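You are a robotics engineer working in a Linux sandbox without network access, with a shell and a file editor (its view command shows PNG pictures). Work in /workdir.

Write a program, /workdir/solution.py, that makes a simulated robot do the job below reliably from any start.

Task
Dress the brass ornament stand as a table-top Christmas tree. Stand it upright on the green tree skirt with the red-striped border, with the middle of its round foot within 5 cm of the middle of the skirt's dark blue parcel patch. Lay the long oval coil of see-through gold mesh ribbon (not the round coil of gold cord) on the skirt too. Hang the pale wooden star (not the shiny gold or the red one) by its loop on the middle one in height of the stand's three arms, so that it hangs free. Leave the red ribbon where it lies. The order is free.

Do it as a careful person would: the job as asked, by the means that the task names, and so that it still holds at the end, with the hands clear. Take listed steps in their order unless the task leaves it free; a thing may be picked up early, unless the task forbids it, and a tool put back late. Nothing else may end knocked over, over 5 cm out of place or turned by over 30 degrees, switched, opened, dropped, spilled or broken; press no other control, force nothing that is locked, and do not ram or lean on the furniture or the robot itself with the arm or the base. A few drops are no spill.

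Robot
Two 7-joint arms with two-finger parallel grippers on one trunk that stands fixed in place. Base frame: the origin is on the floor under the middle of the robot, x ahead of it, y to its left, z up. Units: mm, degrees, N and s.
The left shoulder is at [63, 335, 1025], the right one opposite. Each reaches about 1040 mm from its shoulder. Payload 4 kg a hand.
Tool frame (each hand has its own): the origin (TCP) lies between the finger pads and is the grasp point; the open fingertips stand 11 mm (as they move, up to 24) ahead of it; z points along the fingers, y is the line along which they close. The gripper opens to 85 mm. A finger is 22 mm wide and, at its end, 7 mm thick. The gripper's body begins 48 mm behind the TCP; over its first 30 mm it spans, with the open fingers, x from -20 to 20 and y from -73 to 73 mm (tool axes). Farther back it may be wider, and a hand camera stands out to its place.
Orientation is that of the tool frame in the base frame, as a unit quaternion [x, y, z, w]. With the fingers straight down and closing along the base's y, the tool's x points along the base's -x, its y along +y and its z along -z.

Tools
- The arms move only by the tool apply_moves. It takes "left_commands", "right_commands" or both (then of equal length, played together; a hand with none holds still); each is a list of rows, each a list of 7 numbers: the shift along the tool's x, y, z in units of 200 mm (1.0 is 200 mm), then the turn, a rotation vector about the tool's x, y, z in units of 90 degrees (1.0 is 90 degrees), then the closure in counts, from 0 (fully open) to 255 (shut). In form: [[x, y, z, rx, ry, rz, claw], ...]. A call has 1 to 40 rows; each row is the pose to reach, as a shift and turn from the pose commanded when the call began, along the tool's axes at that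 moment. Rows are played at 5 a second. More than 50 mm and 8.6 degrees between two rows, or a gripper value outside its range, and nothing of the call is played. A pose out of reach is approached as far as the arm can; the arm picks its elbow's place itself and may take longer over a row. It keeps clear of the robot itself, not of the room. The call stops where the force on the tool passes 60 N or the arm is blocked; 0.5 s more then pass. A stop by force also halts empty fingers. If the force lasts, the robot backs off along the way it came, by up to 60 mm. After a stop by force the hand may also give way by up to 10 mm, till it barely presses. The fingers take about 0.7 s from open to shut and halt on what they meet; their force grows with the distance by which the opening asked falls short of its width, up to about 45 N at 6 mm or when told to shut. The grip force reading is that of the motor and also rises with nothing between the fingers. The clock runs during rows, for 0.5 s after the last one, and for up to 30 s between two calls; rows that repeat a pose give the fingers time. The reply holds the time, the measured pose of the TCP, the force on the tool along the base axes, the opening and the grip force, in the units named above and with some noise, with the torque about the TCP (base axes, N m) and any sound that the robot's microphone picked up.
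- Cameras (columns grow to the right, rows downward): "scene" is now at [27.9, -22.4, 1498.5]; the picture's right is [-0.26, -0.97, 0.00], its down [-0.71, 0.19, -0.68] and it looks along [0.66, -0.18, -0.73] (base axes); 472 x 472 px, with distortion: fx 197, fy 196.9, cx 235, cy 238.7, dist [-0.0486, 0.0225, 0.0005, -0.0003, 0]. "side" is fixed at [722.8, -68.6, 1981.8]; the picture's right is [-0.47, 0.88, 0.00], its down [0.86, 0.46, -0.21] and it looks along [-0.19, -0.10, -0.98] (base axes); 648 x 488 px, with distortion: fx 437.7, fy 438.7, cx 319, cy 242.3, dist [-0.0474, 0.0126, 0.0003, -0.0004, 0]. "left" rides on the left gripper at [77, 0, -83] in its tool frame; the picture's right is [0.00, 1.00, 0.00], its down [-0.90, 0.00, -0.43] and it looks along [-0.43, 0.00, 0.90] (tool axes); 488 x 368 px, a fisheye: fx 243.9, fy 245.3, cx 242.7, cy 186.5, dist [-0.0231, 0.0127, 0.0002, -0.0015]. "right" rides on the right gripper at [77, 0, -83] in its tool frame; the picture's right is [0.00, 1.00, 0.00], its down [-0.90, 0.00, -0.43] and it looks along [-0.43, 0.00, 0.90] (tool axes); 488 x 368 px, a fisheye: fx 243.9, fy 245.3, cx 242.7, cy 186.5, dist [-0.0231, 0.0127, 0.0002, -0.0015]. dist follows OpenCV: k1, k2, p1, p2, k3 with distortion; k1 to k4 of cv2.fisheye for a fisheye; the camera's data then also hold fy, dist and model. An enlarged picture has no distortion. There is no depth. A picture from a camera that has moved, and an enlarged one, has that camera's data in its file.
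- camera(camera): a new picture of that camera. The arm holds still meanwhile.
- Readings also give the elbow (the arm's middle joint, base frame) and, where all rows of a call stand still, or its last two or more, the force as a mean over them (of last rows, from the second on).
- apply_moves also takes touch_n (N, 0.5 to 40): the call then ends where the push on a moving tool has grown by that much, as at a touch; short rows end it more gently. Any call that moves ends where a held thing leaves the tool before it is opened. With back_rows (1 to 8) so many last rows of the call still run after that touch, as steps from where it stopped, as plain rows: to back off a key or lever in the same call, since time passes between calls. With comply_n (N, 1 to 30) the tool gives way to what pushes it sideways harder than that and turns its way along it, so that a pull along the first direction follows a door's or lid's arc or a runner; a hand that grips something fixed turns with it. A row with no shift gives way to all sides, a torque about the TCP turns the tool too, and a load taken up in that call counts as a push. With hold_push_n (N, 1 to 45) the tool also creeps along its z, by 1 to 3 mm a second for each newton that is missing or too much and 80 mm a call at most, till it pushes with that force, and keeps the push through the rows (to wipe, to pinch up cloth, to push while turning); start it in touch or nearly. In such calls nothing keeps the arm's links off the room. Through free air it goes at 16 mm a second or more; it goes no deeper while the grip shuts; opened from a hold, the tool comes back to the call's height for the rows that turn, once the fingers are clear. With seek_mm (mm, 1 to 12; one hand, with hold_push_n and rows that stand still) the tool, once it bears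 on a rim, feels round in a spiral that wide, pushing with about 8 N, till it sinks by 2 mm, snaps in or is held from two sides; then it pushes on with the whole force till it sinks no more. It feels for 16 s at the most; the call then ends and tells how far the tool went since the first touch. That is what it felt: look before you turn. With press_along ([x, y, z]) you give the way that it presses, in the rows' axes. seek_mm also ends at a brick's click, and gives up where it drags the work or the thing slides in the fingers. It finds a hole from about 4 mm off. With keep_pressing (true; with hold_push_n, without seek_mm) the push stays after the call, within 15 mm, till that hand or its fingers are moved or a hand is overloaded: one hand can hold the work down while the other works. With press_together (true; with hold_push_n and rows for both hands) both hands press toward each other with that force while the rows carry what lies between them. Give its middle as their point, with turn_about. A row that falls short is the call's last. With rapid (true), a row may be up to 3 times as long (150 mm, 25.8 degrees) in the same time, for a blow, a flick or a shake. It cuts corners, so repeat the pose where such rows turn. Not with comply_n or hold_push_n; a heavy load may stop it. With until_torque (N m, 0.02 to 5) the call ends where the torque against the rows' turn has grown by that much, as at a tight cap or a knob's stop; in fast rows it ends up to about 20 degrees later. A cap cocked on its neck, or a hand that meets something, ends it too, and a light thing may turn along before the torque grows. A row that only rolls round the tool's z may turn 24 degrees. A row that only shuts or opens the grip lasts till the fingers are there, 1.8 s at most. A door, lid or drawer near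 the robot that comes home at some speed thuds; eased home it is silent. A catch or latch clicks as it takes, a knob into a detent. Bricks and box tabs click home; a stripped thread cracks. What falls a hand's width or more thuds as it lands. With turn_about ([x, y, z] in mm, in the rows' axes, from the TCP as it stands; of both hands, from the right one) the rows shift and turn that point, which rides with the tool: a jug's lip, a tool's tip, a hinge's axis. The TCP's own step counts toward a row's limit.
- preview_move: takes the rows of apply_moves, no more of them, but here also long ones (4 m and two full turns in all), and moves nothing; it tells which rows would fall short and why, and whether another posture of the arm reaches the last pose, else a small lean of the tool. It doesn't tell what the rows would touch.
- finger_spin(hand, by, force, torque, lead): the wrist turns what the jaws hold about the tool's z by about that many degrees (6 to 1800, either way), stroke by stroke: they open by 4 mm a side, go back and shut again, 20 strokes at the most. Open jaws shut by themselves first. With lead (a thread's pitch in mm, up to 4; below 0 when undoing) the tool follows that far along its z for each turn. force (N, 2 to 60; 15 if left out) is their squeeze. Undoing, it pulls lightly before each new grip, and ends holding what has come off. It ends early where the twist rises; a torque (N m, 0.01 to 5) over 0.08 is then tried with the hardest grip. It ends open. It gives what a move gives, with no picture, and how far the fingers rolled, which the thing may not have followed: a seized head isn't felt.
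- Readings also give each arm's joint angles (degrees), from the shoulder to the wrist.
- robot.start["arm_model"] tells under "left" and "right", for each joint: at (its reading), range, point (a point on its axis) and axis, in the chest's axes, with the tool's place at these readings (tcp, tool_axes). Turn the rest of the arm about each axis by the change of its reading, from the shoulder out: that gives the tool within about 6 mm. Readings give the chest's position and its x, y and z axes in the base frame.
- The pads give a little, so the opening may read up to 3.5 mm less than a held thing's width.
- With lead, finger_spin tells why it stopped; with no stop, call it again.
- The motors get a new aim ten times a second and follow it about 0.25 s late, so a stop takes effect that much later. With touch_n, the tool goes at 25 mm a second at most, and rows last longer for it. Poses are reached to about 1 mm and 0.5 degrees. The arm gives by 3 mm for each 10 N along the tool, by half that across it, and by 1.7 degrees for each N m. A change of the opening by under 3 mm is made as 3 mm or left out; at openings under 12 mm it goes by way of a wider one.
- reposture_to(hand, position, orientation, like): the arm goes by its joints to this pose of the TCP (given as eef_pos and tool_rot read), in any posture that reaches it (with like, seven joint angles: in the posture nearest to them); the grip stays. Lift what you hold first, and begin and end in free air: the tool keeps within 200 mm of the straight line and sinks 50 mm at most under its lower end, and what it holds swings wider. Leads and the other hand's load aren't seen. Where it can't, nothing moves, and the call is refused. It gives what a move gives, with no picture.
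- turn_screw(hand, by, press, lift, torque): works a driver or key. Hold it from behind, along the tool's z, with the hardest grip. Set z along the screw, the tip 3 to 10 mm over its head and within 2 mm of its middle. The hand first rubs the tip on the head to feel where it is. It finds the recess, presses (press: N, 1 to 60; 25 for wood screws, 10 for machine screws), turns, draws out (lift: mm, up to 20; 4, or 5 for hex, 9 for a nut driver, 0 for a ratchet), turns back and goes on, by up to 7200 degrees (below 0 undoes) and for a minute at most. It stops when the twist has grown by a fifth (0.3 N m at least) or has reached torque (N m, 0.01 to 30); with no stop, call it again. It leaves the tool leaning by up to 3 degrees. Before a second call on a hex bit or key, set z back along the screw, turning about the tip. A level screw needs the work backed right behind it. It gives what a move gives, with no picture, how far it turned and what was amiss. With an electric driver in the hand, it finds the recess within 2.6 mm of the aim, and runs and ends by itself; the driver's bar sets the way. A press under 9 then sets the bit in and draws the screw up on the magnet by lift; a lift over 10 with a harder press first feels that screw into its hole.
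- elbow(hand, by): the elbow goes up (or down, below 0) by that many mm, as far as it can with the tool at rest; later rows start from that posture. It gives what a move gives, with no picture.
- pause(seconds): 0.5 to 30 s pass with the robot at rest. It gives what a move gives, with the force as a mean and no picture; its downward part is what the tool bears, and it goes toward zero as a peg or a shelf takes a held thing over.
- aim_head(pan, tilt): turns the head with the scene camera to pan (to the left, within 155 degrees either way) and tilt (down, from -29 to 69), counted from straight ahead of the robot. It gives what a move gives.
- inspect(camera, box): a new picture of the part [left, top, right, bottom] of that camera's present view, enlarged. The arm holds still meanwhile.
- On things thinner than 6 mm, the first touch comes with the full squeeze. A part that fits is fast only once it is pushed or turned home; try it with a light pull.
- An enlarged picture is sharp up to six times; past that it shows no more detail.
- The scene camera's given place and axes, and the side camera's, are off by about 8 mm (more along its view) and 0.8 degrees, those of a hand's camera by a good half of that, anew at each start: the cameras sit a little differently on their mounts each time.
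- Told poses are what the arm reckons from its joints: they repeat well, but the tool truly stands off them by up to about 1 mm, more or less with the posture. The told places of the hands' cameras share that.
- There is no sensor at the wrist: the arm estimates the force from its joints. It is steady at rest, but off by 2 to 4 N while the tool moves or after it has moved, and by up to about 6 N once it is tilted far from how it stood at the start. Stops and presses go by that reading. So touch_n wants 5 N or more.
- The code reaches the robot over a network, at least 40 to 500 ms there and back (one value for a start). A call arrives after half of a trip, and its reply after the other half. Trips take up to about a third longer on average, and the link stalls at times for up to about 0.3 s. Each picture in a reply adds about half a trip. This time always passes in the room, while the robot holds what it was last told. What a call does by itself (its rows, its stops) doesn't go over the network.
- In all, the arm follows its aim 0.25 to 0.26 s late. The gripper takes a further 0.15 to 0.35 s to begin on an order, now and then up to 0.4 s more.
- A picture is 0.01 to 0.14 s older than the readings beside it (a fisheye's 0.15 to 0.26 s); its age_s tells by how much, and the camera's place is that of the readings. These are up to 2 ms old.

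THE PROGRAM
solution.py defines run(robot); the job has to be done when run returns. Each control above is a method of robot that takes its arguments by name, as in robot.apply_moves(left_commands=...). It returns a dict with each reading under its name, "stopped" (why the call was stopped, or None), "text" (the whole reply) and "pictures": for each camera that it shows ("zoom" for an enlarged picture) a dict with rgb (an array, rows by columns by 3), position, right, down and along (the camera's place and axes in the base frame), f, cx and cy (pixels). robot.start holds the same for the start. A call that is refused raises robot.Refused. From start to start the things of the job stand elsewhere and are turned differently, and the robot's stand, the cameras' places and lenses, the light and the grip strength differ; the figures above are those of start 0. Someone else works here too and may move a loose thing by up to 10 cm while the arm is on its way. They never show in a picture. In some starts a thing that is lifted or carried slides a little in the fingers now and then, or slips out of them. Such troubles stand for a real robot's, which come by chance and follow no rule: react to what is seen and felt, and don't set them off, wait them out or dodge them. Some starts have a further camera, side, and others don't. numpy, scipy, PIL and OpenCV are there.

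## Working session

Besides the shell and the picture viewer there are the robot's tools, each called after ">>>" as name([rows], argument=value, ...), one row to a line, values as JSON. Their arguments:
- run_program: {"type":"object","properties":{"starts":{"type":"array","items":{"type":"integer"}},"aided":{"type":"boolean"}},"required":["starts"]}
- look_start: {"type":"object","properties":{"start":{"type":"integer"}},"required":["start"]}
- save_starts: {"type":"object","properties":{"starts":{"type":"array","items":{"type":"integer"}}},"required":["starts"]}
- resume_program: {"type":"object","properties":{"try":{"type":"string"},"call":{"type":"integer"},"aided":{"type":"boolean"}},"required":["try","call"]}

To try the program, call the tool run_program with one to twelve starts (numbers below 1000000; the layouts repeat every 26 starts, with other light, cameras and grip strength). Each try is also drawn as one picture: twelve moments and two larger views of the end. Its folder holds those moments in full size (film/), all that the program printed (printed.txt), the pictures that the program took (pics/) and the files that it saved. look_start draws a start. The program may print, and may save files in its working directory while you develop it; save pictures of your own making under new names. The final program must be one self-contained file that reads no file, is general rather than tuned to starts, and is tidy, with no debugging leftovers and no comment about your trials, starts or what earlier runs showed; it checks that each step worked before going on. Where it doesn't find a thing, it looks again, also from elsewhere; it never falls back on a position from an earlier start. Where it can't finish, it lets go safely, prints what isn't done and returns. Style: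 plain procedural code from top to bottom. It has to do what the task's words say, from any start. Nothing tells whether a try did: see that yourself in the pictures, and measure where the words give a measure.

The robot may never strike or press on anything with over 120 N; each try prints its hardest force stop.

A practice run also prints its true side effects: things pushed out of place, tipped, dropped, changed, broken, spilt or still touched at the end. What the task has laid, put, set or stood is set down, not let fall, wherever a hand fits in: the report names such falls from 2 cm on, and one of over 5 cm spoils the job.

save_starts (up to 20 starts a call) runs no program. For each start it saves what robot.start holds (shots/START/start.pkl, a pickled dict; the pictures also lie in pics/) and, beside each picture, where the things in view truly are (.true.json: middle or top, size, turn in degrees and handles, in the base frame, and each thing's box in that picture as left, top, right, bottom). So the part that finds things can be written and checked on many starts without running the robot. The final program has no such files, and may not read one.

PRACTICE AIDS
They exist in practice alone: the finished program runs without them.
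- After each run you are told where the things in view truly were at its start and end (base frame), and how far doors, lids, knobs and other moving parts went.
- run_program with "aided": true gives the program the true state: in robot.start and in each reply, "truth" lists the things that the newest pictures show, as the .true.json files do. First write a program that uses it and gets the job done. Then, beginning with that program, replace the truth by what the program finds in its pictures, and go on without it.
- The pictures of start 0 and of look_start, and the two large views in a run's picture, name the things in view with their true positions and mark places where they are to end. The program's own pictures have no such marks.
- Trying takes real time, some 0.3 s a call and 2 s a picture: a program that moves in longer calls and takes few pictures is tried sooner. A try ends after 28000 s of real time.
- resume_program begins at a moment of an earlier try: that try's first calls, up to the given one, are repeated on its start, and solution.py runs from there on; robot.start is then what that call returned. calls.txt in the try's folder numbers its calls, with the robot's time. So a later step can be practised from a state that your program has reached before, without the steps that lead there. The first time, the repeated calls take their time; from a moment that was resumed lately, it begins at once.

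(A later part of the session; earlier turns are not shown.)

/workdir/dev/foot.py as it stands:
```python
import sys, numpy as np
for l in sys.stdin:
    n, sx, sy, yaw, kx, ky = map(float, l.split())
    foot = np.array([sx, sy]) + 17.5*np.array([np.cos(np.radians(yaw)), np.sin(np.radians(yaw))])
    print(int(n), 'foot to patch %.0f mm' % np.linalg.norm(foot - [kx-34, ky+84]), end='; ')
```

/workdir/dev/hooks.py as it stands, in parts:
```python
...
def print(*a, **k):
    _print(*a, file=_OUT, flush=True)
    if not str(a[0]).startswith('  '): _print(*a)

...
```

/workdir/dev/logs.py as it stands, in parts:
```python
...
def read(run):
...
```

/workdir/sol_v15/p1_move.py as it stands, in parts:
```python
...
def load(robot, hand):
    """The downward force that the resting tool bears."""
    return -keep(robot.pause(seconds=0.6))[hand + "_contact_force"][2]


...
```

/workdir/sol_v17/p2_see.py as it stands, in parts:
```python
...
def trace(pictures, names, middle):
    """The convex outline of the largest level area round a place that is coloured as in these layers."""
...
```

View /workdir/view/ends.png

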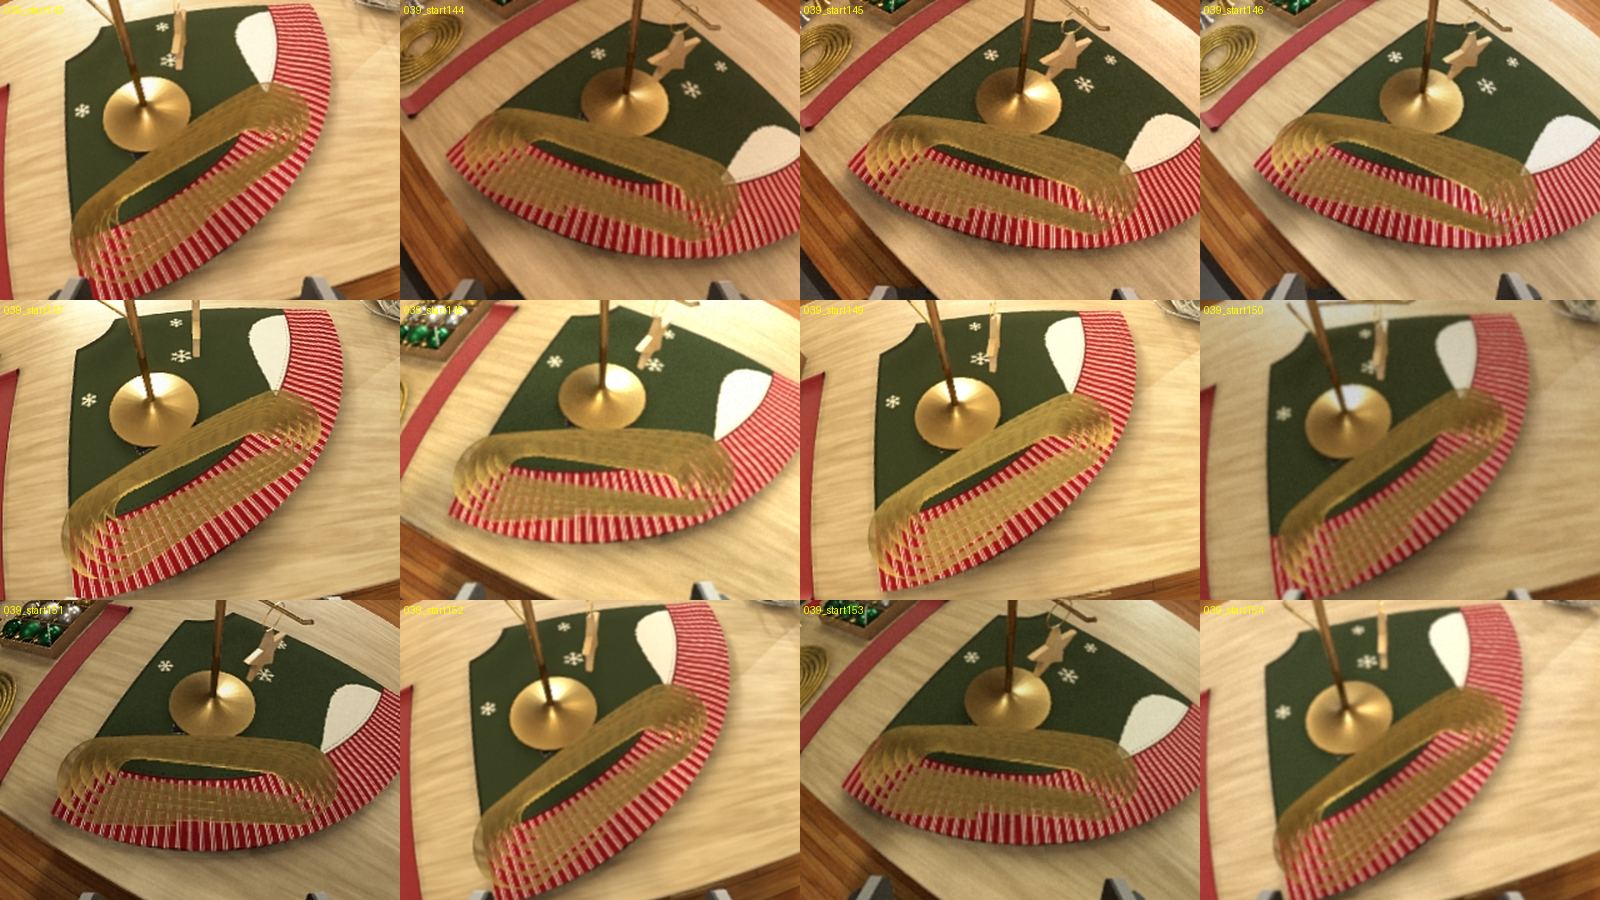

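```bash
cd /workdir && cat runs/039_start143/pics/$(ls runs/039_start143/pics | grep json | sed -n 12p); echo; ls runs/039_start143/pics | head -12 | tr '\n' ' '; cat runs/039_start143/calls.txt | awk '{print $4}' | cut -c1-3 | uniq -c | awk '{printf "%s%s ", $2, ($1>1?"x"$1:"")}'; grep -v -E 'apply_moves$|reposture_to$|camera$|inspect$' runs/039_*/calls.txt | head
```

```text
{"position": [735.0, -342.2, 964.5], "right": [-0.8513, -0.5248, 0.0008], "down": [-0.3876, 0.6277, -0.675], "along": [0.3537, -0.5749, -0.7378], "f": 243.9, "cx": 242.7, "cy": 186.5, "fy": 245.3, "dist": [-0.0231, 0.0127, 0.0002, -0.0015], "model": "fisheye", "age_s": 0.215}
000_left.json 000_left.png 000_right.json 000_right.png 000_scene.json 000_scene.png 000_side.json 000_side.png 008_right.json 008_right.png 013_left.json 013_left.png appx2 repx3 cam repx3 cam repx2 cam repx2 cam repx5 cam ins repx5 cam app cam appx2 cam ins app cam ins app cam ins app cam ins app cam ins app cam ins app cam ins app cam ins app cam ins app cam ins app cam ins app cam ins app cam ins app cam ins app cam ins app cam ins app cam ins app cam ins appx4 repx2 cam ins repx5 cam app cam appx2 cam ins app cam ins app cam ins app cam ins app cam ins appx4 repx3 cam ins repx2 cam app cam appx2 cam ins app cam ins app cam ins app cam ins appx4 repx2 cam ins rep cam ins repx2 cam ins app cam appx5 repx5 cam ins app cam ins app cam ins appx3 cam ins repx6 cam repx3 cam appx8 repx3 cam repx6 cam ins cam ins repx6 cam repx4 
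```

```bash
cd /workdir && cat > dev/steps.py <<'E'
"""Steps of a clean-build try, from its pictures' camera data."""
import sys, glob, json, os, re
import numpy as np
for r in sys.argv[1:]:
    ev = []; hand = None
    for f in sorted(glob.glob(r + '/pics/*.json'), key=lambda f: int(os.path.basename(f).split('_')[0])):
        n, cam = os.path.basename(f)[:-5].split('_')
        if int(n) == 0: continue
        d = json.load(open(f))
        if cam == 'zoom': ev[-1]['zoom'] = True
        else: ev.append(dict(n=int(n), cam=cam, p=np.array(d['position']), a=np.array(d['along']), d=np.array(d['down']), zoom=False))
    s = ''
    for e in ev:
        z = 0.9 * e['a'] - 0.43 * e['d']; x = -0.43 * e['a'] - 0.9 * e['d']; tcp = e['p'] - 77 * x + 83 * z
        dip = np.degrees(np.arcsin(-z[2] / np.linalg.norm(z)))
        if e['cam'] == 'left': c = 'w' if e['zoom'] else 'L'
        elif tcp[2] > 1200: c = 'R'
        elif abs(dip - 22) < 2.5 and not e['zoom']: c = 'g'
        elif abs(dip - 5) < 1.5 and 990 < tcp[2] < 1000 or abs(dip - 5) < 1.5 and 950 < tcp[2] < 990: c = 'h'
        elif dip > 40 and tcp[2] < 830: c = 'p'
        else: c = 'r'
        s += c
    short = re.sub(r'(.)\1{2,}', lambda m: m.group(1) + str(len(m.group(0))), s)
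    print(r[-12:], 'stand carries', len(re.findall('w+', s)), 'star picks', len(re.findall('p+', s)), short, open(r + '/printed.txt').read().strip())
E
python3 dev/steps.py runs/038_* runs/039_*
```

```text
038_start142 stand carries 1 star picks 1 RLLRRggw18r4ph4L3RRhL 
039_start143 stand carries 3 star picks 1 RLLRRggw18rggw5Rggw4Rrrph4L3RRL 
039_start144 stand carries 1 star picks 1 RLLRRggw20Rr3ph4L3RRrL 
039_start145 stand carries 1 star picks 1 RLLRRggw18r4ph4L3RRL 
039_start146 stand carries 2 star picks 1 RLLRRggw17Rggw4r4ph4L3RRL 
039_start147 stand carries 2 star picks 1 RLLRRggw16Rggw4Rrrph4L3R3hL 
039_start148 stand carries 1 star picks 1 RLLRRggw15Rrrph4L3RRrL 
039_start149 stand carries 1 star picks 1 RLLRRggw19Rrrph4L3RRL 
039_start150 stand carries 1 star picks 1 RLLRRggw18Rr3ph4L3RRhL 
039_start151 stand carries 1 star picks 1 RLLRRggw21r3ph4L3RRL 
039_start152 stand carries 1 star picks 1 RLLRRggw17r3ph4L3RRhL 
039_start153 stand carries 2 star picks 1 RLLRRggw20Rggw5Rrrph4L3RRL 
039_start154 stand carries 1 star picks 1 RLLRRggw18Rrrph4L3RRL 
```

>>> run_program(starts=[155,156,157,158,159,160,161,162,163,164,165,166])

```text
start 155: the program ran to its end; ended at 315 s after 183 calls; force stops 0; side effects: none; picture: runs/040_start155/film.png
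truly, at the start (base frame, mm): brass ornament stand middle [502.0, -530.0, 952.0], turned 5.0 degrees; tree skirt middle [726.0, 15.0, 766.0], its own corners [[579.0, -136.0, 771.0], [580.0, -136.0, 776.0], [579.0, -136.0, 762.0], [579.0, -136.0, 767.0]], 26% lying open; gold wired mesh ribbon middle [708.0, 331.0, 792.0], its own corners [[570.0, 325.0, 760.0], [570.0, 325.0, 823.0], [731.0, 392.0, 823.0], [731.0, 392.0, 760.0]], 14% lying open; wooden star ornament middle [430.0, -153.0, 764.0], turned 180.0 degrees; middle arm of the stand top [484.0, -468.0, 1022.0], turned -150.0 degrees
truly, at the end (base frame, mm): brass ornament stand middle [724.0, 102.0, 962.0], turned 142.0 degrees; tree skirt middle [726.0, 15.0, 766.0], its own corners [[579.0, -136.0, 771.0], [580.0, -136.0, 776.0], [579.0, -136.0, 762.0], [579.0, -136.0, 767.0]], 26% lying open; gold wired mesh ribbon middle [570.0, 57.0, 805.0], its own corners [[627.0, -71.0, 771.0], [627.0, -71.0, 834.0], [502.0, 50.0, 841.0], [504.0, 52.0, 778.0]], 15% lying open; wooden star ornament middle [693.0, 40.0, 978.0], turned -15.0 degrees; middle arm of the stand top [694.0, 45.0, 1032.0], turned -13.0 degrees; gold cord garland middle [514.0, 597.0, 765.0]; red ribbon middle [646.0, 431.0, 762.0], its own corners [[875.0, 462.0, 767.0], [875.0, 399.0, 767.0], [413.0, 399.0, 762.0], [413.0, 462.0, 762.0]], 38% lying open
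truly, parts that move: right back drawer slides from 0 (shut) to 320 (open) mm: 0 at the start, 0 to 0 on the way, 0 at the end; middle back drawer slides from 0 (shut) to 320 (open) mm: 0 at the start, 0 to 0 on the way, 0 at the end

start 156: the program ran to its end; ended at 386 s after 213 calls; force stops 0; side effects: none; picture: runs/040_start156/film.png
truly, at the start (base frame, mm): brass ornament stand middle [489.0, -442.0, 952.0], turned -144.0 degrees; tree skirt middle [726.0, 65.0, 766.0], its own corners [[579.0, -86.0, 771.0], [580.0, -86.0, 776.0], [579.0, -86.0, 762.0], [579.0, -86.0, 767.0]], 26% lying open; gold wired mesh ribbon middle [708.0, 381.0, 792.0], its own corners [[570.0, 375.0, 760.0], [570.0, 375.0, 823.0], [731.0, 442.0, 823.0], [731.0, 442.0, 760.0]], 14% lying open; wooden star ornament middle [430.0, -103.0, 764.0], turned 180.0 degrees; middle arm of the stand top [536.0, -486.0, 1022.0], turned 61.0 degrees
truly, at the end (base frame, mm): brass ornament stand middle [726.0, 168.0, 962.0], turned 145.0 degrees; tree skirt middle [731.0, 79.0, 766.0], its own corners [[590.0, -74.0, 771.0], [592.0, -73.0, 776.0], [590.0, -74.0, 762.0], [590.0, -74.0, 767.0]], 26% lying open; gold wired mesh ribbon middle [571.0, 101.0, 806.0], its own corners [[639.0, -24.0, 773.0], [643.0, -22.0, 836.0], [505.0, 89.0, 841.0], [504.0, 90.0, 778.0]], 16% lying open; wooden star ornament middle [700.0, 111.0, 978.0], turned -10.0 degrees; middle arm of the stand top [700.0, 109.0, 1032.0], turned -10.0 degrees; gold cord garland middle [514.0, 647.0, 765.0]; red ribbon middle [646.0, 481.0, 762.0], its own corners [[875.0, 512.0, 767.0], [875.0, 449.0, 767.0], [413.0, 449.0, 762.0], [413.0, 512.0, 762.0]], 38% lying open; pine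 cone ornament middle [425.0, 830.0, 810.0], turned -90.0 degrees
truly, parts that move: right back drawer slides from 0 (shut) to 320 (open) mm: 0 at the start, 0 to 0 on the way, 0 at the end; middle back drawer slides from 0 (shut) to 320 (open) mm: 0 at the start, 0 to 0 on the way, 0 at the end

start 157: the program ran to its end; ended at 371 s after 218 calls; force stops 0; side effects: none; picture: runs/040_start157/film.png
truly, at the start (base frame, mm): brass ornament stand middle [462.0, -524.0, 952.0], turned -170.0 degrees; tree skirt middle [726.0, -35.0, 766.0], its own corners [[579.0, -186.0, 771.0], [580.0, -186.0, 776.0], [579.0, -186.0, 762.0], [579.0, -186.0, 767.0]], 26% lying open; gold wired mesh ribbon middle [708.0, 281.0, 792.0], its own corners [[570.0, 275.0, 760.0], [570.0, 275.0, 823.0], [731.0, 342.0, 823.0], [731.0, 342.0, 760.0]], 14% lying open; wooden star ornament middle [430.0, -203.0, 764.0], turned 180.0 degrees; middle arm of the stand top [485.0, -584.0, 1022.0], turned 35.0 degrees
truly, at the end (base frame, mm): brass ornament stand middle [724.0, 44.0, 962.0], turned 143.0 degrees; tree skirt middle [726.0, -35.0, 766.0], its own corners [[579.0, -186.0, 771.0], [580.0, -186.0, 776.0], [579.0, -186.0, 762.0], [579.0, -186.0, 767.0]], 26% lying open; gold wired mesh ribbon middle [564.0, 9.0, 806.0], its own corners [[624.0, -120.0, 771.0], [625.0, -119.0, 834.0], [486.0, 4.0, 841.0], [486.0, 4.0, 778.0]], 15% lying open; wooden star ornament middle [695.0, -14.0, 978.0], turned -13.0 degrees; middle arm of the stand top [695.0, -14.0, 1032.0], turned -12.0 degrees; gold cord garland middle [514.0, 547.0, 765.0]; red ribbon middle [646.0, 381.0, 762.0], its own corners [[875.0, 412.0, 767.0], [875.0, 349.0, 767.0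], [413.0, 349.0, 762.0], [413.0, 412.0, 762.0]], 38% lying open; pine cone ornament middle [500.0, 730.0, 810.0], turned -90.0 degrees; pine cone ornament middle [425.0, 730.0, 810.0], turned -90.0 degrees; banded green bauble middle [718.0, 475.0, 798.0], turned -135.0 degrees; matte green bauble middle [718.0, 546.0, 798.0], turned -135.0 degrees; silver bell ornament middle [575.0, 730.0, 806.0], turned -90.0 degrees; shiny green bauble middle [718.0, 616.0, 798.0], turned -135.0 degrees; gold bell ornament middle [650.0, 730.0, 806.0], turned -90.0 degrees; banded silver bauble middle [789.0, 475.0, 798.0], turned -135.0 degrees; matte silver bauble middle [789.0, 546.0, 798.0], turned -135.0 degrees
truly, parts that move: right back drawer slides from 0 (shut) to 320 (open) mm: 0 at the start, 0 to 0 on the way, 0 at the end; middle back drawer slides from 0 (shut) to 320 (open) mm: 0 at the start, 0 to 0 on the way, 0 at the end

start 158: the program ran to its end; ended at 413 s after 209 calls; force stops 0; side effects: none; picture: runs/040_start158/film.png
truly, at the start (base frame, mm): brass ornament stand middle [541.0, -463.0, 952.0], turned -89.0 degrees; tree skirt middle [776.0, -35.0, 766.0], its own corners [[629.0, -186.0, 771.0], [630.0, -186.0, 776.0], [629.0, -186.0, 762.0], [629.0, -186.0, 767.0]], 26% lying open; gold wired mesh ribbon middle [758.0, 281.0, 792.0], its own corners [[620.0, 275.0, 760.0], [620.0, 275.0, 823.0], [781.0, 342.0, 823.0], [781.0, 342.0, 760.0]], 14% lying open; wooden star ornament middle [480.0, -203.0, 764.0], turned 180.0 degrees; middle arm of the stand top [604.0, -450.0, 1022.0], turned 116.0 degrees
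truly, at the end (base frame, mm): brass ornament stand middle [761.0, 42.0, 962.0], turned 131.0 degrees; tree skirt middle [776.0, -35.0, 766.0], its own corners [[629.0, -186.0, 771.0], [630.0, -186.0, 776.0], [629.0, -186.0, 762.0], [629.0, -186.0, 767.0]], 26% lying open; gold wired mesh ribbon middle [604.0, 17.0, 806.0], its own corners [[662.0, -110.0, 771.0], [664.0, -110.0, 834.0], [522.0, 13.0, 841.0], [525.0, 14.0, 778.0]], 15% lying open; wooden star ornament middle [722.0, -7.0, 978.0], turned -24.0 degrees; middle arm of the stand top [721.0, -8.0, 1032.0], turned -24.0 degrees; gold cord garland middle [564.0, 547.0, 765.0]
truly, parts that move: right back drawer slides from 0 (shut) to 320 (open) mm: 0 at the start, 0 to 0 on the way, 0 at the end; middle back drawer slides from 0 (shut) to 320 (open) mm: 0 at the start, 0 to 0 on the way, 0 at the end

start 159: the program ran to its end; ended at 335 s after 168 calls; force stops 0; side effects: none; picture: runs/040_start159/film.png
truly, at the start (base frame, mm): brass ornament stand middle [580.0, -359.0, 952.0], turned 32.0 degrees; tree skirt middle [676.0, 66.0, 766.0], its own corners [[529.0, -86.0, 771.0], [530.0, -85.0, 776.0], [529.0, -86.0, 762.0], [529.0, -86.0, 767.0]], 26% lying open; gold wired mesh ribbon middle [658.0, 382.0, 792.0], its own corners [[519.0, 375.0, 760.0], [519.0, 375.0, 823.0], [681.0, 442.0, 823.0], [681.0, 442.0, 760.0]], 14% lying open; wooden star ornament middle [380.0, -103.0, 764.0], turned -180.0 degrees; middle arm of the stand top [536.0, -312.0, 1022.0], turned -123.0 degrees
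truly, at the end (base frame, mm): brass ornament stand middle [669.0, 153.0, 962.0], turned 146.0 degrees; tree skirt middle [676.0, 66.0, 766.0], its own corners [[529.0, -86.0, 771.0], [530.0, -85.0, 776.0], [529.0, -86.0, 762.0], [529.0, -86.0, 767.0]], 26% lying open; gold wired mesh ribbon middle [522.0, 88.0, 806.0], its own corners [[575.0, -41.0, 774.0], [581.0, -38.0, 836.0], [449.0, 74.0, 841.0], [445.0, 74.0, 778.0]], 16% lying open; wooden star ornament middle [644.0, 95.0, 978.0], turned -9.0 degrees; middle arm of the stand top [643.0, 94.0, 1032.0], turned -9.0 degrees; gold cord garland middle [464.0, 648.0, 765.0]; red ribbon middle [596.0, 481.0, 762.0], its own corners [[825.0, 513.0, 767.0], [825.0, 450.0, 767.0], [363.0, 450.0, 762.0], [363.0, 512.0, 762.0]], 38% lying open; pine cone ornament middle [375.0, 830.0, 810.0], turned -90.0 degrees; pine cone ornament middle [450.0, 830.0, 810.0], turned -90.0 degrees; banded green bauble middle [668.0, 575.0, 798.0], turned -135.0 degrees; silver bell ornament middle [525.0, 830.0, 806.0], turned -90.0 degrees; matte green bauble middle [668.0, 646.0, 798.0], turned -135.0 degrees
truly, parts that move: right back drawer slides from 0 (shut) to 320 (open) mm: 0 at the start, 0 to 0 on the way, 0 at the end; middle back drawer slides from 0 (shut) to 320 (open) mm: 0 at the start, 0 to 0 on the way, 0 at the end

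start 160: the program ran to its end; ended at 465 s after 232 calls; force stops 0; side effects: none; picture: runs/040_start160/film.png
truly, at the start (base frame, mm): brass ornament stand middle [660.0, -540.0, 952.0], turned -23.0 degrees; tree skirt middle [776.0, 15.0, 766.0], its own corners [[629.0, -136.0, 771.0], [630.0, -136.0, 776.0], [629.0, -136.0, 762.0], [629.0, -136.0, 767.0]], 26% lying open; gold wired mesh ribbon middle [758.0, 331.0, 792.0], its own corners [[620.0, 325.0, 760.0], [620.0, 325.0, 823.0], [781.0, 392.0, 823.0], [781.0, 392.0, 760.0]], 14% lying open; wooden star ornament middle [480.0, -153.0, 764.0], turned 180.0 degrees; middle arm of the stand top [674.0, -477.0, 1022.0], turned -178.0 degrees
truly, at the end (base frame, mm): brass ornament stand middle [763.0, 98.0, 962.0], turned 130.0 degrees; tree skirt middle [776.0, 15.0, 766.0], its own corners [[629.0, -136.0, 771.0], [630.0, -136.0, 776.0], [629.0, -136.0, 762.0], [629.0, -136.0, 767.0]], 26% lying open; gold wired mesh ribbon middle [605.0, 68.0, 806.0], its own corners [[661.0, -62.0, 772.0], [664.0, -61.0, 835.0], [523.0, 62.0, 841.0], [526.0, 64.0, 778.0]], 15% lying open; wooden star ornament middle [723.0, 49.0, 978.0], turned -24.0 degrees; middle arm of the stand top [722.0, 47.0, 1032.0], turned -25.0 degrees; gold cord garland middle [564.0, 597.0, 765.0]; red ribbon middle [696.0, 431.0, 762.0], its own corners [[925.0, 462.0, 767.0], [925.0, 399.0, 767.0], [463.0, 399.0, 762.0], [463.0, 462.0, 762.0]], 38% lying open
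truly, parts that move: right back drawer slides from 0 (shut) to 320 (open) mm: 0 at the start, 0 to 0 on the way, 0 at the end; middle back drawer slides from 0 (shut) to 320 (open) mm: 0 at the start, 0 to 0 on the way, 0 at the end

start 161: the program ran to its end; ended at 381 s after 172 calls; force stops 0; side effects: none; picture: runs/040_start161/film.png
truly, at the start (base frame, mm): brass ornament stand middle [617.0, -276.0, 952.0], turned 88.0 degrees; tree skirt middle [726.0, 66.0, 766.0], its own corners [[579.0, -86.0, 771.0], [580.0, -85.0, 776.0], [579.0, -86.0, 762.0], [579.0, -86.0, 767.0]], 26% lying open; gold wired mesh ribbon middle [708.0, 382.0, 792.0], its own corners [[569.0, 375.0, 760.0], [569.0, 375.0, 823.0], [731.0, 442.0, 823.0], [731.0, 442.0, 760.0]], 14% lying open; wooden star ornament middle [430.0, -103.0, 764.0], turned -180.0 degrees; middle arm of the stand top [554.0, -287.0, 1022.0], turned -67.0 degrees
truly, at the end (base frame, mm): brass ornament stand middle [720.0, 149.0, 962.0], turned 143.0 degrees; tree skirt middle [726.0, 66.0, 766.0], its own corners [[579.0, -86.0, 771.0], [580.0, -85.0, 776.0], [579.0, -86.0, 762.0], [579.0, -86.0, 767.0]], 26% lying open; gold wired mesh ribbon middle [574.0, 91.0, 806.0], its own corners [[644.0, -32.0, 771.0], [644.0, -32.0, 834.0], [501.0, 77.0, 841.0], [497.0, 76.0, 778.0]], 16% lying open; wooden star ornament middle [692.0, 93.0, 978.0], turned -13.0 degrees; middle arm of the stand top [691.0, 91.0, 1032.0], turned -12.0 degrees; gold cord garland middle [514.0, 648.0, 765.0]; red ribbon middle [646.0, 481.0, 762.0], its own corners [[875.0, 513.0, 767.0], [875.0, 450.0, 767.0], [413.0, 450.0, 762.0], [413.0, 512.0, 762.0]], 38% lying open
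truly, parts that move: right back drawer slides from 0 (shut) to 320 (open) mm: 0 at the start, 0 to 0 on the way, 0 at the end; middle back drawer slides from 0 (shut) to 320 (open) mm: 0 at the start, 0 to 0 on the way, 0 at the end

start 162: the program ran to its end; ended at 327 s after 178 calls; force stops 0; side effects: none; picture: runs/040_start162/film.png
truly, at the start (base frame, mm): brass ornament stand middle [527.0, -433.0, 952.0], turned 60.0 degrees; tree skirt middle [776.0, 65.0, 766.0], its own corners [[629.0, -86.0, 771.0], [630.0, -86.0, 776.0], [629.0, -86.0, 762.0], [629.0, -86.0, 767.0]], 26% lying open; gold wired mesh ribbon middle [758.0, 381.0, 792.0], its own corners [[620.0, 375.0, 760.0], [620.0, 375.0, 823.0], [781.0, 442.0, 823.0], [781.0, 442.0, 760.0]], 14% lying open; wooden star ornament middle [480.0, -103.0, 764.0], turned 180.0 degrees; middle arm of the stand top [466.0, -412.0, 1022.0], turned -95.0 degrees
truly, at the end (base frame, mm): brass ornament stand middle [773.0, 145.0, 962.0], turned 141.0 degrees; tree skirt middle [776.0, 65.0, 766.0], its own corners [[629.0, -86.0, 771.0], [630.0, -86.0, 776.0], [629.0, -86.0, 762.0], [629.0, -86.0, 767.0]], 26% lying open; gold wired mesh ribbon middle [615.0, 108.0, 806.0], its own corners [[670.0, -20.0, 772.0], [673.0, -20.0, 835.0], [535.0, 103.0, 841.0], [534.0, 103.0, 778.0]], 15% lying open; wooden star ornament middle [743.0, 89.0, 978.0], turned -16.0 degrees; middle arm of the stand top [742.0, 88.0, 1032.0], turned -14.0 degrees; gold cord garland middle [564.0, 647.0, 765.0]; red ribbon middle [696.0, 481.0, 762.0], its own corners [[925.0, 512.0, 767.0], [925.0, 449.0, 767.0], [463.0, 449.0, 762.0], [463.0, 512.0, 762.0]], 38% lying open
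truly, parts that move: right back drawer slides from 0 (shut) to 320 (open) mm: 0 at the start, 0 to 0 on the way, 0 at the end; middle back drawer slides from 0 (shut) to 320 (open) mm: 0 at the start, 0 to 0 on the way, 0 at the end

start 163: the program ran to its end; ended at 336 s after 169 calls; force stops 0; side effects: none; picture: runs/040_start163/film.png
truly, at the start (base frame, mm): brass ornament stand middle [661.0, -373.0, 952.0], turned -6.0 degrees; tree skirt middle [726.0, 66.0, 766.0], its own corners [[579.0, -86.0, 771.0], [580.0, -85.0, 776.0], [579.0, -86.0, 762.0], [579.0, -86.0, 767.0]], 26% lying open; gold wired mesh ribbon middle [708.0, 382.0, 792.0], its own corners [[569.0, 375.0, 760.0], [569.0, 375.0, 823.0], [731.0, 442.0, 823.0], [731.0, 442.0, 760.0]], 14% lying open; wooden star ornament middle [430.0, -103.0, 764.0], turned -180.0 degrees; middle arm of the stand top [655.0, -309.0, 1022.0], turned -161.0 degrees
truly, at the end (base frame, mm): brass ornament stand middle [721.0, 146.0, 962.0], turned 133.0 degrees; tree skirt middle [726.0, 66.0, 766.0], its own corners [[579.0, -86.0, 771.0], [580.0, -85.0, 776.0], [579.0, -86.0, 762.0], [579.0, -86.0, 767.0]], 26% lying open; gold wired mesh ribbon middle [566.0, 109.0, 806.0], its own corners [[624.0, -20.0, 771.0], [625.0, -20.0, 834.0], [487.0, 105.0, 841.0], [487.0, 106.0, 778.0]], 15% lying open; wooden star ornament middle [683.0, 95.0, 978.0], turned -23.0 degrees; middle arm of the stand top [683.0, 94.0, 1032.0], turned -22.0 degrees; gold cord garland middle [514.0, 648.0, 765.0]; red ribbon middle [646.0, 481.0, 762.0], its own corners [[875.0, 512.0, 767.0], [875.0, 449.0, 767.0], [413.0, 450.0, 762.0], [413.0, 512.0, 762.0]], 38% lying open
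truly, parts that move: right back drawer slides from 0 (shut) to 320 (open) mm: 0 at the start, 0 to 0 on the way, 0 at the end; middle back drawer slides from 0 (shut) to 320 (open) mm: 0 at the start, 0 to 0 on the way, 0 at the end

start 164: the program ran to its end; ended at 475 s after 242 calls; force stops 0; side effects: none; picture: runs/040_start164/film.png
truly, at the start (base frame, mm): brass ornament stand middle [619.0, -361.0, 952.0], turned -66.0 degrees; tree skirt middle [726.0, 65.0, 766.0], its own corners [[579.0, -86.0, 771.0], [580.0, -86.0, 776.0], [579.0, -86.0, 762.0], [579.0, -86.0, 767.0]], 26% lying open; gold wired mesh ribbon middle [708.0, 381.0, 792.0], its own corners [[570.0, 375.0, 760.0], [570.0, 375.0, 823.0], [731.0, 442.0, 823.0], [731.0, 442.0, 760.0]], 14% lying open; wooden star ornament middle [430.0, -103.0, 764.0], turned 180.0 degrees; middle arm of the stand top [671.0, -324.0, 1022.0], turned 139.0 degrees
truly, at the end (base frame, mm): brass ornament stand middle [722.0, 155.0, 962.0], turned 142.0 degrees; tree skirt middle [726.0, 65.0, 766.0], its own corners [[579.0, -86.0, 771.0], [580.0, -86.0, 776.0], [579.0, -86.0, 762.0], [579.0, -86.0, 767.0]], 26% lying open; gold wired mesh ribbon middle [566.0, 96.0, 806.0], its own corners [[617.0, -35.0, 774.0], [624.0, -34.0, 837.0], [499.0, 84.0, 841.0], [499.0, 85.0, 778.0]], 15% lying open; wooden star ornament middle [693.0, 97.0, 978.0], turned -14.0 degrees; middle arm of the stand top [693.0, 97.0, 1032.0], turned -13.0 degrees; gold cord garland middle [514.0, 647.0, 765.0]; red ribbon middle [646.0, 481.0, 762.0], its own corners [[875.0, 512.0, 767.0], [875.0, 449.0, 767.0], [413.0, 449.0, 762.0], [413.0, 512.0, 762.0]], 38% lying open; pine cone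 ornament middle [425.0, 830.0, 810.0], turned -90.0 degrees
truly, parts that move: right back drawer slides from 0 (shut) to 320 (open) mm: 0 at the start, 0 to 0 on the way, 0 at the end; middle back drawer slides from 0 (shut) to 320 (open) mm: 0 at the start, 0 to 0 on the way, 0 at the end

start 165: the program ran to its end; ended at 397 s after 212 calls; force stops 0; side effects: none; picture: runs/040_start165/film.png
truly, at the start (base frame, mm): brass ornament stand middle [542.0, -571.0, 952.0], turned -138.0 degrees; tree skirt middle [676.0, -35.0, 766.0], its own corners [[529.0, -186.0, 771.0], [530.0, -186.0, 776.0], [529.0, -186.0, 762.0], [529.0, -186.0, 767.0]], 26% lying open; gold wired mesh ribbon middle [658.0, 281.0, 792.0], its own corners [[520.0, 275.0, 760.0], [520.0, 275.0, 823.0], [681.0, 342.0, 823.0], [681.0, 342.0, 760.0]], 14% lying open; wooden star ornament middle [380.0, -203.0, 764.0], turned 180.0 degrees; middle arm of the stand top [593.0, -610.0, 1022.0], turned 67.0 degrees
truly, at the end (base frame, mm): brass ornament stand middle [676.0, 46.0, 962.0], turned 156.0 degrees; tree skirt middle [676.0, -35.0, 766.0], its own corners [[529.0, -186.0, 771.0], [530.0, -186.0, 776.0], [529.0, -186.0, 762.0], [529.0, -186.0, 767.0]], 26% lying open; gold wired mesh ribbon middle [525.0, -3.0, 805.0], its own corners [[594.0, -126.0, 771.0], [594.0, -126.0, 834.0], [448.0, -19.0, 841.0], [445.0, -19.0, 778.0]], 16% lying open; wooden star ornament middle [661.0, -15.0, 978.0], turned 1.0 degrees; middle arm of the stand top [661.0, -17.0, 1032.0], turned 1.0 degrees; gold cord garland middle [464.0, 547.0, 765.0]; red ribbon middle [596.0, 381.0, 762.0], its own corners [[825.0, 412.0, 767.0], [825.0, 349.0, 767.0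], [363.0, 349.0, 762.0], [363.0, 412.0, 762.0]], 38% lying open; pine cone ornament middle [375.0, 730.0, 810.0], turned -90.0 degrees; pine cone ornament middle [450.0, 730.0, 810.0], turned -90.0 degrees; banded green bauble middle [668.0, 475.0, 798.0], turned -135.0 degrees; matte green bauble middle [668.0, 546.0, 798.0], turned -135.0 degrees; silver bell ornament middle [525.0, 730.0, 806.0], turned -90.0 degrees
truly, parts that move: right back drawer slides from 0 (shut) to 320 (open) mm: 0 at the start, 0 to 0 on the way, 0 at the end; middle back drawer slides from 0 (shut) to 320 (open) mm: 0 at the start, 0 to 0 on the way, 0 at the end

start 166: the program ran to its end; ended at 353 s after 202 calls; force stops 0; side effects: none; picture: runs/040_start166/film.png
truly, at the start (base frame, mm): brass ornament stand middle [648.0, -441.0, 952.0], turned -120.0 degrees; tree skirt middle [726.0, 16.0, 766.0], its own corners [[579.0, -136.0, 771.0], [580.0, -135.0, 776.0], [579.0, -136.0, 762.0], [579.0, -136.0, 767.0]], 26% lying open; gold wired mesh ribbon middle [708.0, 332.0, 792.0], its own corners [[569.0, 325.0, 760.0], [569.0, 325.0, 823.0], [731.0, 392.0, 823.0], [731.0, 392.0, 760.0]], 14% lying open; wooden star ornament middle [430.0, -153.0, 764.0], turned -180.0 degrees; middle arm of the stand top [709.0, -463.0, 1022.0], turned 85.0 degrees
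truly, at the end (base frame, mm): brass ornament stand middle [718.0, 97.0, 962.0], turned 142.0 degrees; tree skirt middle [726.0, 16.0, 766.0], its own corners [[579.0, -136.0, 771.0], [580.0, -135.0, 776.0], [579.0, -136.0, 762.0], [579.0, -136.0, 767.0]], 26% lying open; gold wired mesh ribbon middle [559.0, 62.0, 806.0], its own corners [[620.0, -68.0, 771.0], [622.0, -67.0, 834.0], [480.0, 56.0, 841.0], [482.0, 57.0, 778.0]], 15% lying open; wooden star ornament middle [689.0, 39.0, 978.0], turned -12.0 degrees; middle arm of the stand top [689.0, 40.0, 1032.0], turned -13.0 degrees; gold cord garland middle [514.0, 598.0, 765.0]; red ribbon middle [646.0, 431.0, 762.0], its own corners [[875.0, 462.0, 767.0], [875.0, 399.0, 767.0], [413.0, 400.0, 762.0], [413.0, 462.0, 762.0]], 38% lying open
truly, parts that move: right back drawer slides from 0 (shut) to 320 (open) mm: 0 at the start, 0 to 0 on the way, 0 at the end; middle back drawer slides from 0 (shut) to 320 (open) mm: 0 at the start, 0 to 0 on the way, 0 at the end
```

```bash
cd /workdir && python3 dev/steps.py runs/040_*; python3 dev/foot.py <<'E'
155 724 102 142 726 15
156 726 168 145 731 79
157 724 44 143 726 -35
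158 761 42 131 776 -35
159 669 153 146 676 66
160 763 98 130 776 15
161 720 149 143 726 66
162 773 145 141 776 65
163 721 146 133 726 66
164 722 155 142 726 65
165 676 46 156 676 -35
166 718 97 142 726 16
E
echo; python3 - <<'E'
from PIL import Image, ImageDraw
import glob, os
r='runs/040_start156'
fs=sorted(glob.glob(r+'/pics/*_zoom.png'))
fs=[f for f in fs if os.path.exists(r+'/pics/%03d_left.png'%(int(os.path.basename(f)[:3])-1))]
print(len(fs))
W=Image.new('RGB',(7*228,((len(fs)+6)//7)*228))
for k,f in enumerate(fs):
    i=Image.open(f).convert('RGB').resize((228,228),Image.LANCZOS); ImageDraw.Draw(i).text((3,3),os.path.basename(f)[:3],fill='yellow'); W.paste(i,(228*(k%7),228*(k//7)))
W.save('view/s156.png')
E
```

```text
040_start155 stand carries 1 star picks 1 RLLRRggw21Rr3ph4L3RRhL 
040_start156 stand carries 2 star picks 1 RLLRRggw22Rggw5Rrrph4L3RRL 
040_start157 stand carries 2 star picks 1 RLLRRggw21Rggw5Rr3ph4L3RRrL 
040_start158 stand carries 2 star picks 1 RLLRRggw19rggw5Rrrph4L3RRhL 
040_start159 stand carries 1 star picks 1 RLLRRggw17Rrrph4L3RRL 
040_start160 stand carries 3 star picks 1 RLLRRggw3RRggw20Rggw5Rrrph4L3RRL 
040_start161 stand carries 1 star picks 1 RLLRRggw15Rrrph4L3RRhL 
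040_start162 stand carries 1 star picks 1 RLLRRggw20Rrrph4L3RRhL 
040_start163 stand carries 1 star picks 1 RLLRRggw18r3ph4L3RRL 
040_start164 stand carries 3 star picks 1 RLLRRggw18Rggw5Rggw4r4ph4L4RRL 
040_start165 stand carries 2 star picks 1 RLLRRggw21Rggw4Rrrph4L3RRrL 
040_start166 stand carries 2 star picks 1 RLLRRggw19Rggw5Rrrph4L3RRL 
155 foot to patch 23 mm; 156 foot to patch 21 mm; 157 foot to patch 19 mm; 158 foot to patch 10 mm; 159 foot to patch 18 mm; 160 foot to patch 16 mm; 161 foot to patch 17 mm; 162 foot to patch 19 mm; 163 foot to patch 19 mm; 164 foot to patch 23 mm; 165 foot to patch 18 mm; 166 foot to patch 14 mm; 
27
```

View /workdir/view/s156.png

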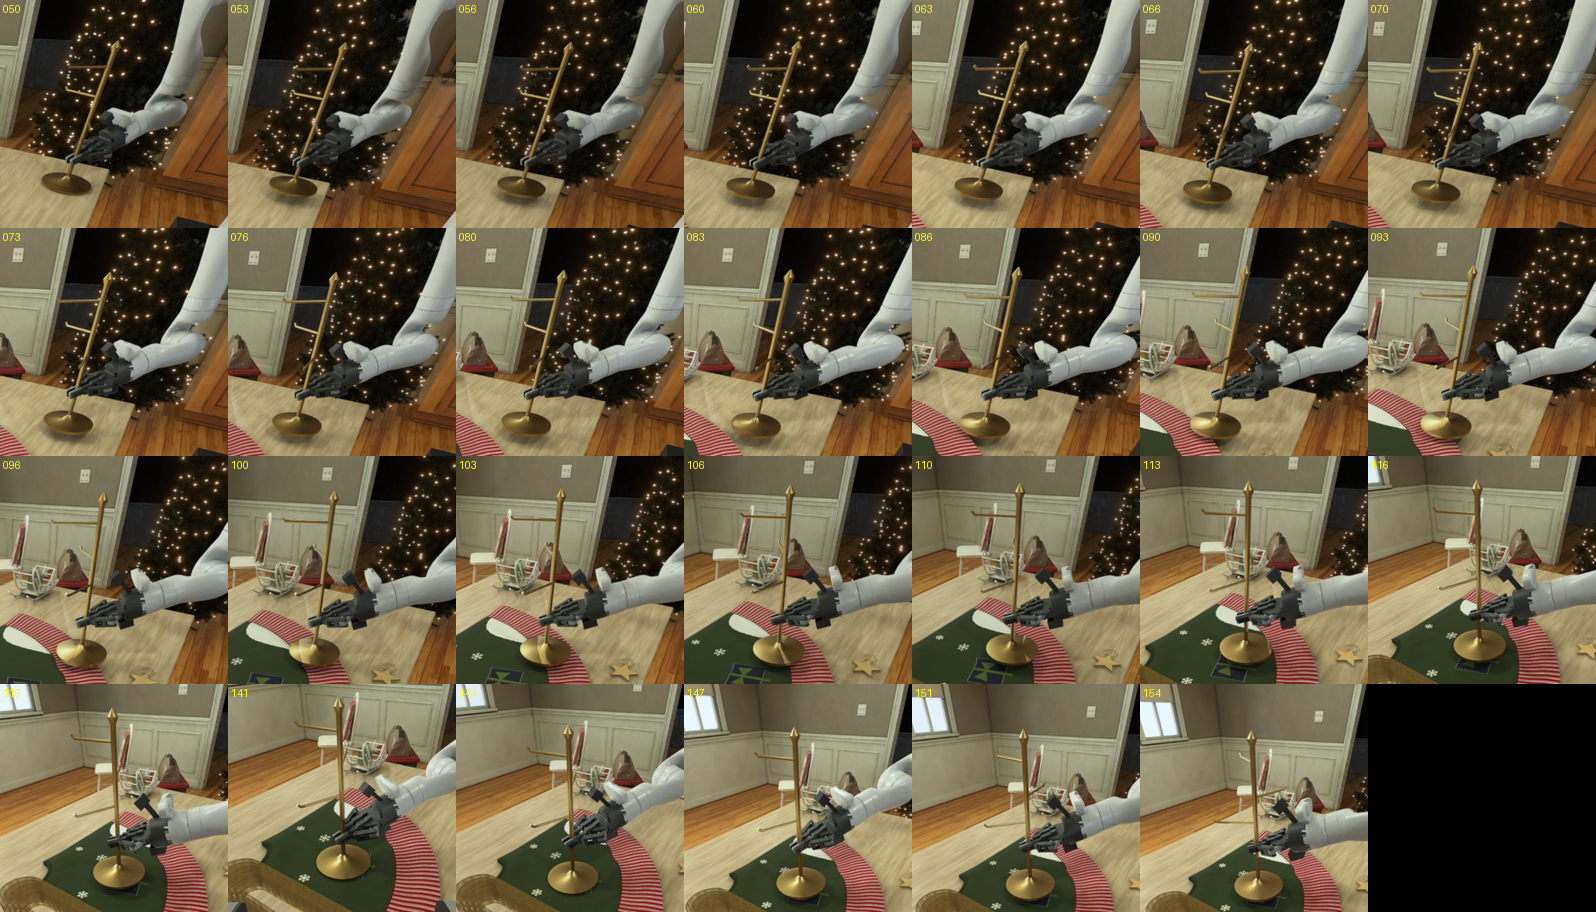

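```bash
cd /workdir && sed -n 24,52p runs/040_start160/calls.txt | awk '{printf "%s:%s:%s  ", $1,$2,substr($4,1,3)}'; python3 - <<'E'
from PIL import Image, ImageDraw
import glob, os, json
r='runs/040_start160'
fs=[f for f in sorted(glob.glob(r+'/pics/*.png')) if 36<int(os.path.basename(f)[:3])<80 and ('zoom' in f or 'right' in f)][:10]
W=Image.new('RGB',(5*320,2*320))
for k,f in enumerate(fs):
    i=Image.open(f).convert('RGB'); i.thumbnail((320,320),Image.LANCZOS); ImageDraw.Draw(i).text((3,3),os.path.basename(f),fill='yellow'); W.paste(i,(320*(k%5),320*(k//5)))
W.save('view/s160.png')
E
```

```text
24:67.6:ins  25:72.1:rep  26:74.8:rep  27:77.5:rep  28:80.4:rep  29:83.6:rep  30:83.9:cam  31:86.8:app  32:87.1:cam  33:91.9:app  34:94.7:app  35:95.1:cam  36:95.8:ins  37:98.1:app  38:98.4:cam  39:99.1:ins  40:101.3:app  41:101.6:cam  42:102.3:ins  43:104.3:app  44:106.5:app  45:108.2:app  46:109.6:app  47:113.1:app  48:116.5:rep  49:118.8:rep  50:119.1:cam  51:119.8:ins  52:120.8:cam  
```

View /workdir/view/s160.png

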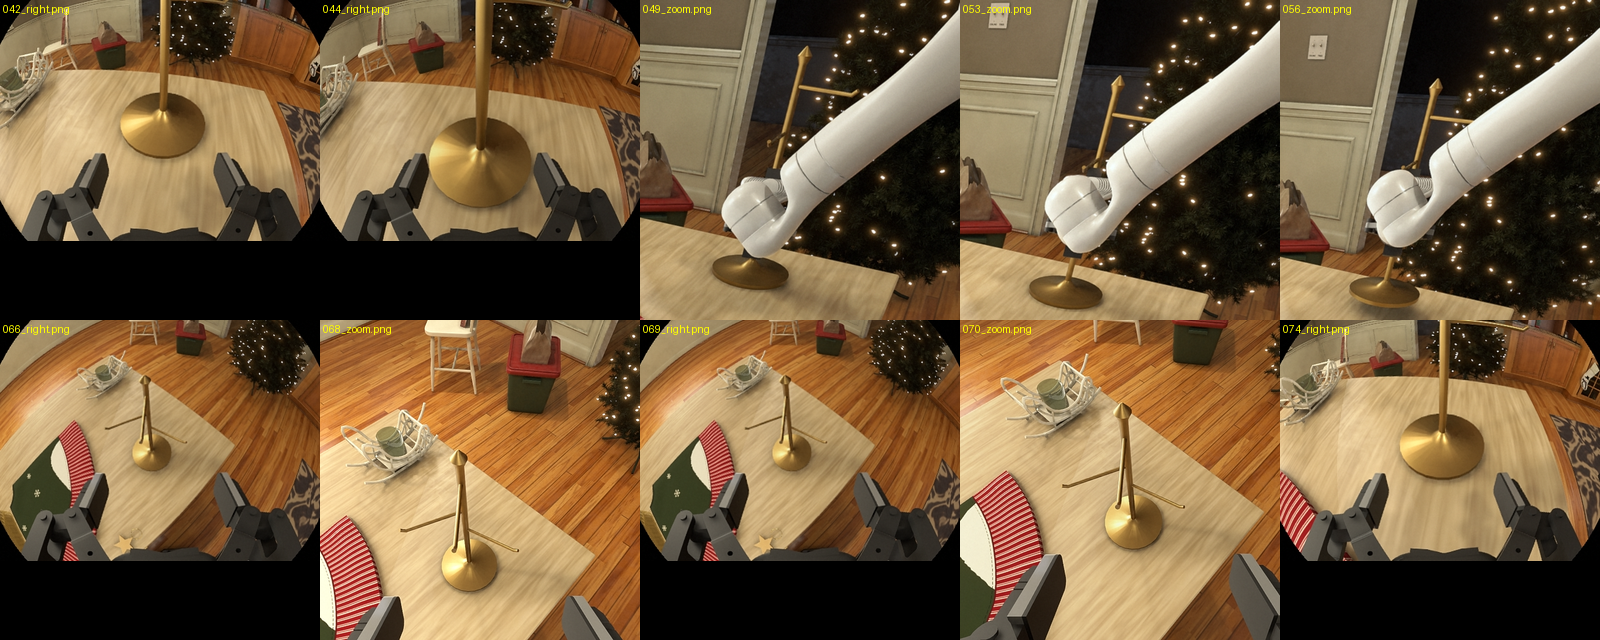

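```bash
cd /workdir && cp solution.py dev/final_v17.py && cat > solution.py <<'E'
def run(robot):
    print("\n".join(l for l in robot.start["text"].split("\n") if not l.startswith(("left_", "chest", "head")))[:900])
E
```

```text
(no output)
```

>>> resume_program(try="040_start160", call=43)

```text
start 160: the program ran to its end; ended at 104 s after 0 calls; force stops 0; side effects: ornament stand is still touched; picture: runs/041_start160/film.png
truly, at the start (base frame, mm): brass ornament stand middle [660.0, -540.0, 952.0], turned -23.0 degrees; tree skirt middle [776.0, 15.0, 766.0], its own corners [[629.0, -136.0, 771.0], [630.0, -136.0, 776.0], [629.0, -136.0, 762.0], [629.0, -136.0, 767.0]], 26% lying open; gold wired mesh ribbon middle [758.0, 331.0, 792.0], its own corners [[620.0, 325.0, 760.0], [620.0, 325.0, 823.0], [781.0, 392.0, 823.0], [781.0, 392.0, 760.0]], 14% lying open; wooden star ornament middle [480.0, -153.0, 764.0], turned 180.0 degrees; middle arm of the stand top [674.0, -477.0, 1022.0], turned -178.0 degrees
truly, at the end (base frame, mm): brass ornament stand middle [655.0, -479.0, 975.0], turned -24.0 degrees; tree skirt middle [776.0, 15.0, 766.0], its own corners [[629.0, -136.0, 771.0], [630.0, -136.0, 776.0], [629.0, -136.0, 762.0], [629.0, -136.0, 767.0]], 26% lying open; gold wired mesh ribbon middle [758.0, 331.0, 792.0], its own corners [[620.0, 325.0, 760.0], [620.0, 325.0, 823.0], [781.0, 392.0, 823.0], [781.0, 392.0, 760.0]], 14% lying open; wooden star ornament middle [480.0, -153.0, 764.0], turned 180.0 degrees; middle arm of the stand top [679.0, -438.0, 1057.0], turned -180.0 degrees; gold cord garland middle [564.0, 597.0, 765.0]; glass candle cup middle [1100.0, -548.0, 821.0], turned 180.0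 degrees; wire sleigh middle [1100.0, -566.0, 837.0], turned 180.0 degrees; red ribbon middle [696.0, 431.0, 762.0], its own corners [[925.0, 462.0, 767.0], [925.0, 399.0, 767.0], [463.0, 399.0, 762.0], [463.0, 462.0, 762.0]], 38% lying open
truly, parts that move: right back drawer slides from 0 (shut) to 320 (open) mm: 0 at the start, 0 to 0 on the way, 0 at the end
t: 104.3
right_eef_pos: [681.8, -510.9, 926.2]
right_tool_rot: [0.675, -0.481, 0.457, 0.323]
right_contact_force: [0.9, 2.2, -4.2]
right_ft_torque: [-0.67, 0.76, 0.13]
right_opening: 7.7
right_grip_force: 15.6
right_joint angles: [13.3, 52.1, 6.3, 88.3, -100.7, -63.3, 43.6]
right_elbow: [384.9, -259.0, 1283.0]
right joints allow a turn about the tool's z of: [260.0, -130.0]
```

```bash
cd /workdir && cp dev/final_v17.py solution.py && md5sum solution.py
```

```text
4a994b09dc6a3c3ba2125719a352a516  solution.py
```

```bash
cd /workdir && head -30 dev/slips.py; python3 - <<'E'
import glob, re
for f in sorted(glob.glob('runs/0[23]*/trace.txt')):
    L = [l for l in open(f) if re.match(r'\s+#\d+ .* r p', l)]
    prev = None
    for l in L:
        o, g = map(float, re.search(r' o([\d.]+)/(\d+)', l).groups())
        if prev and 9 < prev[0] < 20 and (o < 10.3 or 13 < o < 80 or (o < 20 and g < prev[1] - 6)): print(f[5:18], prev, l.strip()[:170])
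        prev = (o, g)
E
```

```text
import re,glob
n=0; seen=set()
for f in sorted(glob.glob('runs/*/trace.txt')):
    if f.startswith('runs/034'): continue
    L=open(f).read().split('\n'); op=85; t0=None; s=f.split('start')[1].split('/')[0]; had=False
    for i,l in enumerate(L):
        m=re.match(r'\s+#(\d+) t(\d+) (\S+) r p(\[.*?\]) q(\[.*?\]) F(\[.*?\]) o([\d.]+)/(\d+) (.*)',l)
        if not m: continue
        o=float(m[7]); g=int(m[8])
        if 60<o<82 and g>10 and not 60<op<82: t0=int(m[2]); p0=m[4]; had=True
        if 60<op<82 and o<55 and t0 is not None:
            nxt=[x.strip()[8:] for x in L[i-1:i+30] if 'TRUE' in x and 'star' in x][:3]
            print(f[5:-10],'slip at',m[1],m[3],'dt',int(m[2])-t0,p0,'->',m[4],o,m[9][:40],'|',nxt[-1][-50:] if nxt else '')
        op=o
    if had: seen.add(s)
print(len(seen))
025_start88/t (11.5, 40.0) #55 t104 apply_ r p[663, -256, 936] q[-22, 41, -18, 124, 39, -49, 0] F[-0.2, -4.0, 0.9] o7.9/37
030_start125/ (11.5, 40.0) #39 t88 apply_ r p[594, -513, 889] q[20, 53, 14, 99, 73, 62, -147] F[-1.8, -2.8, 0.3] o11.5/33
```

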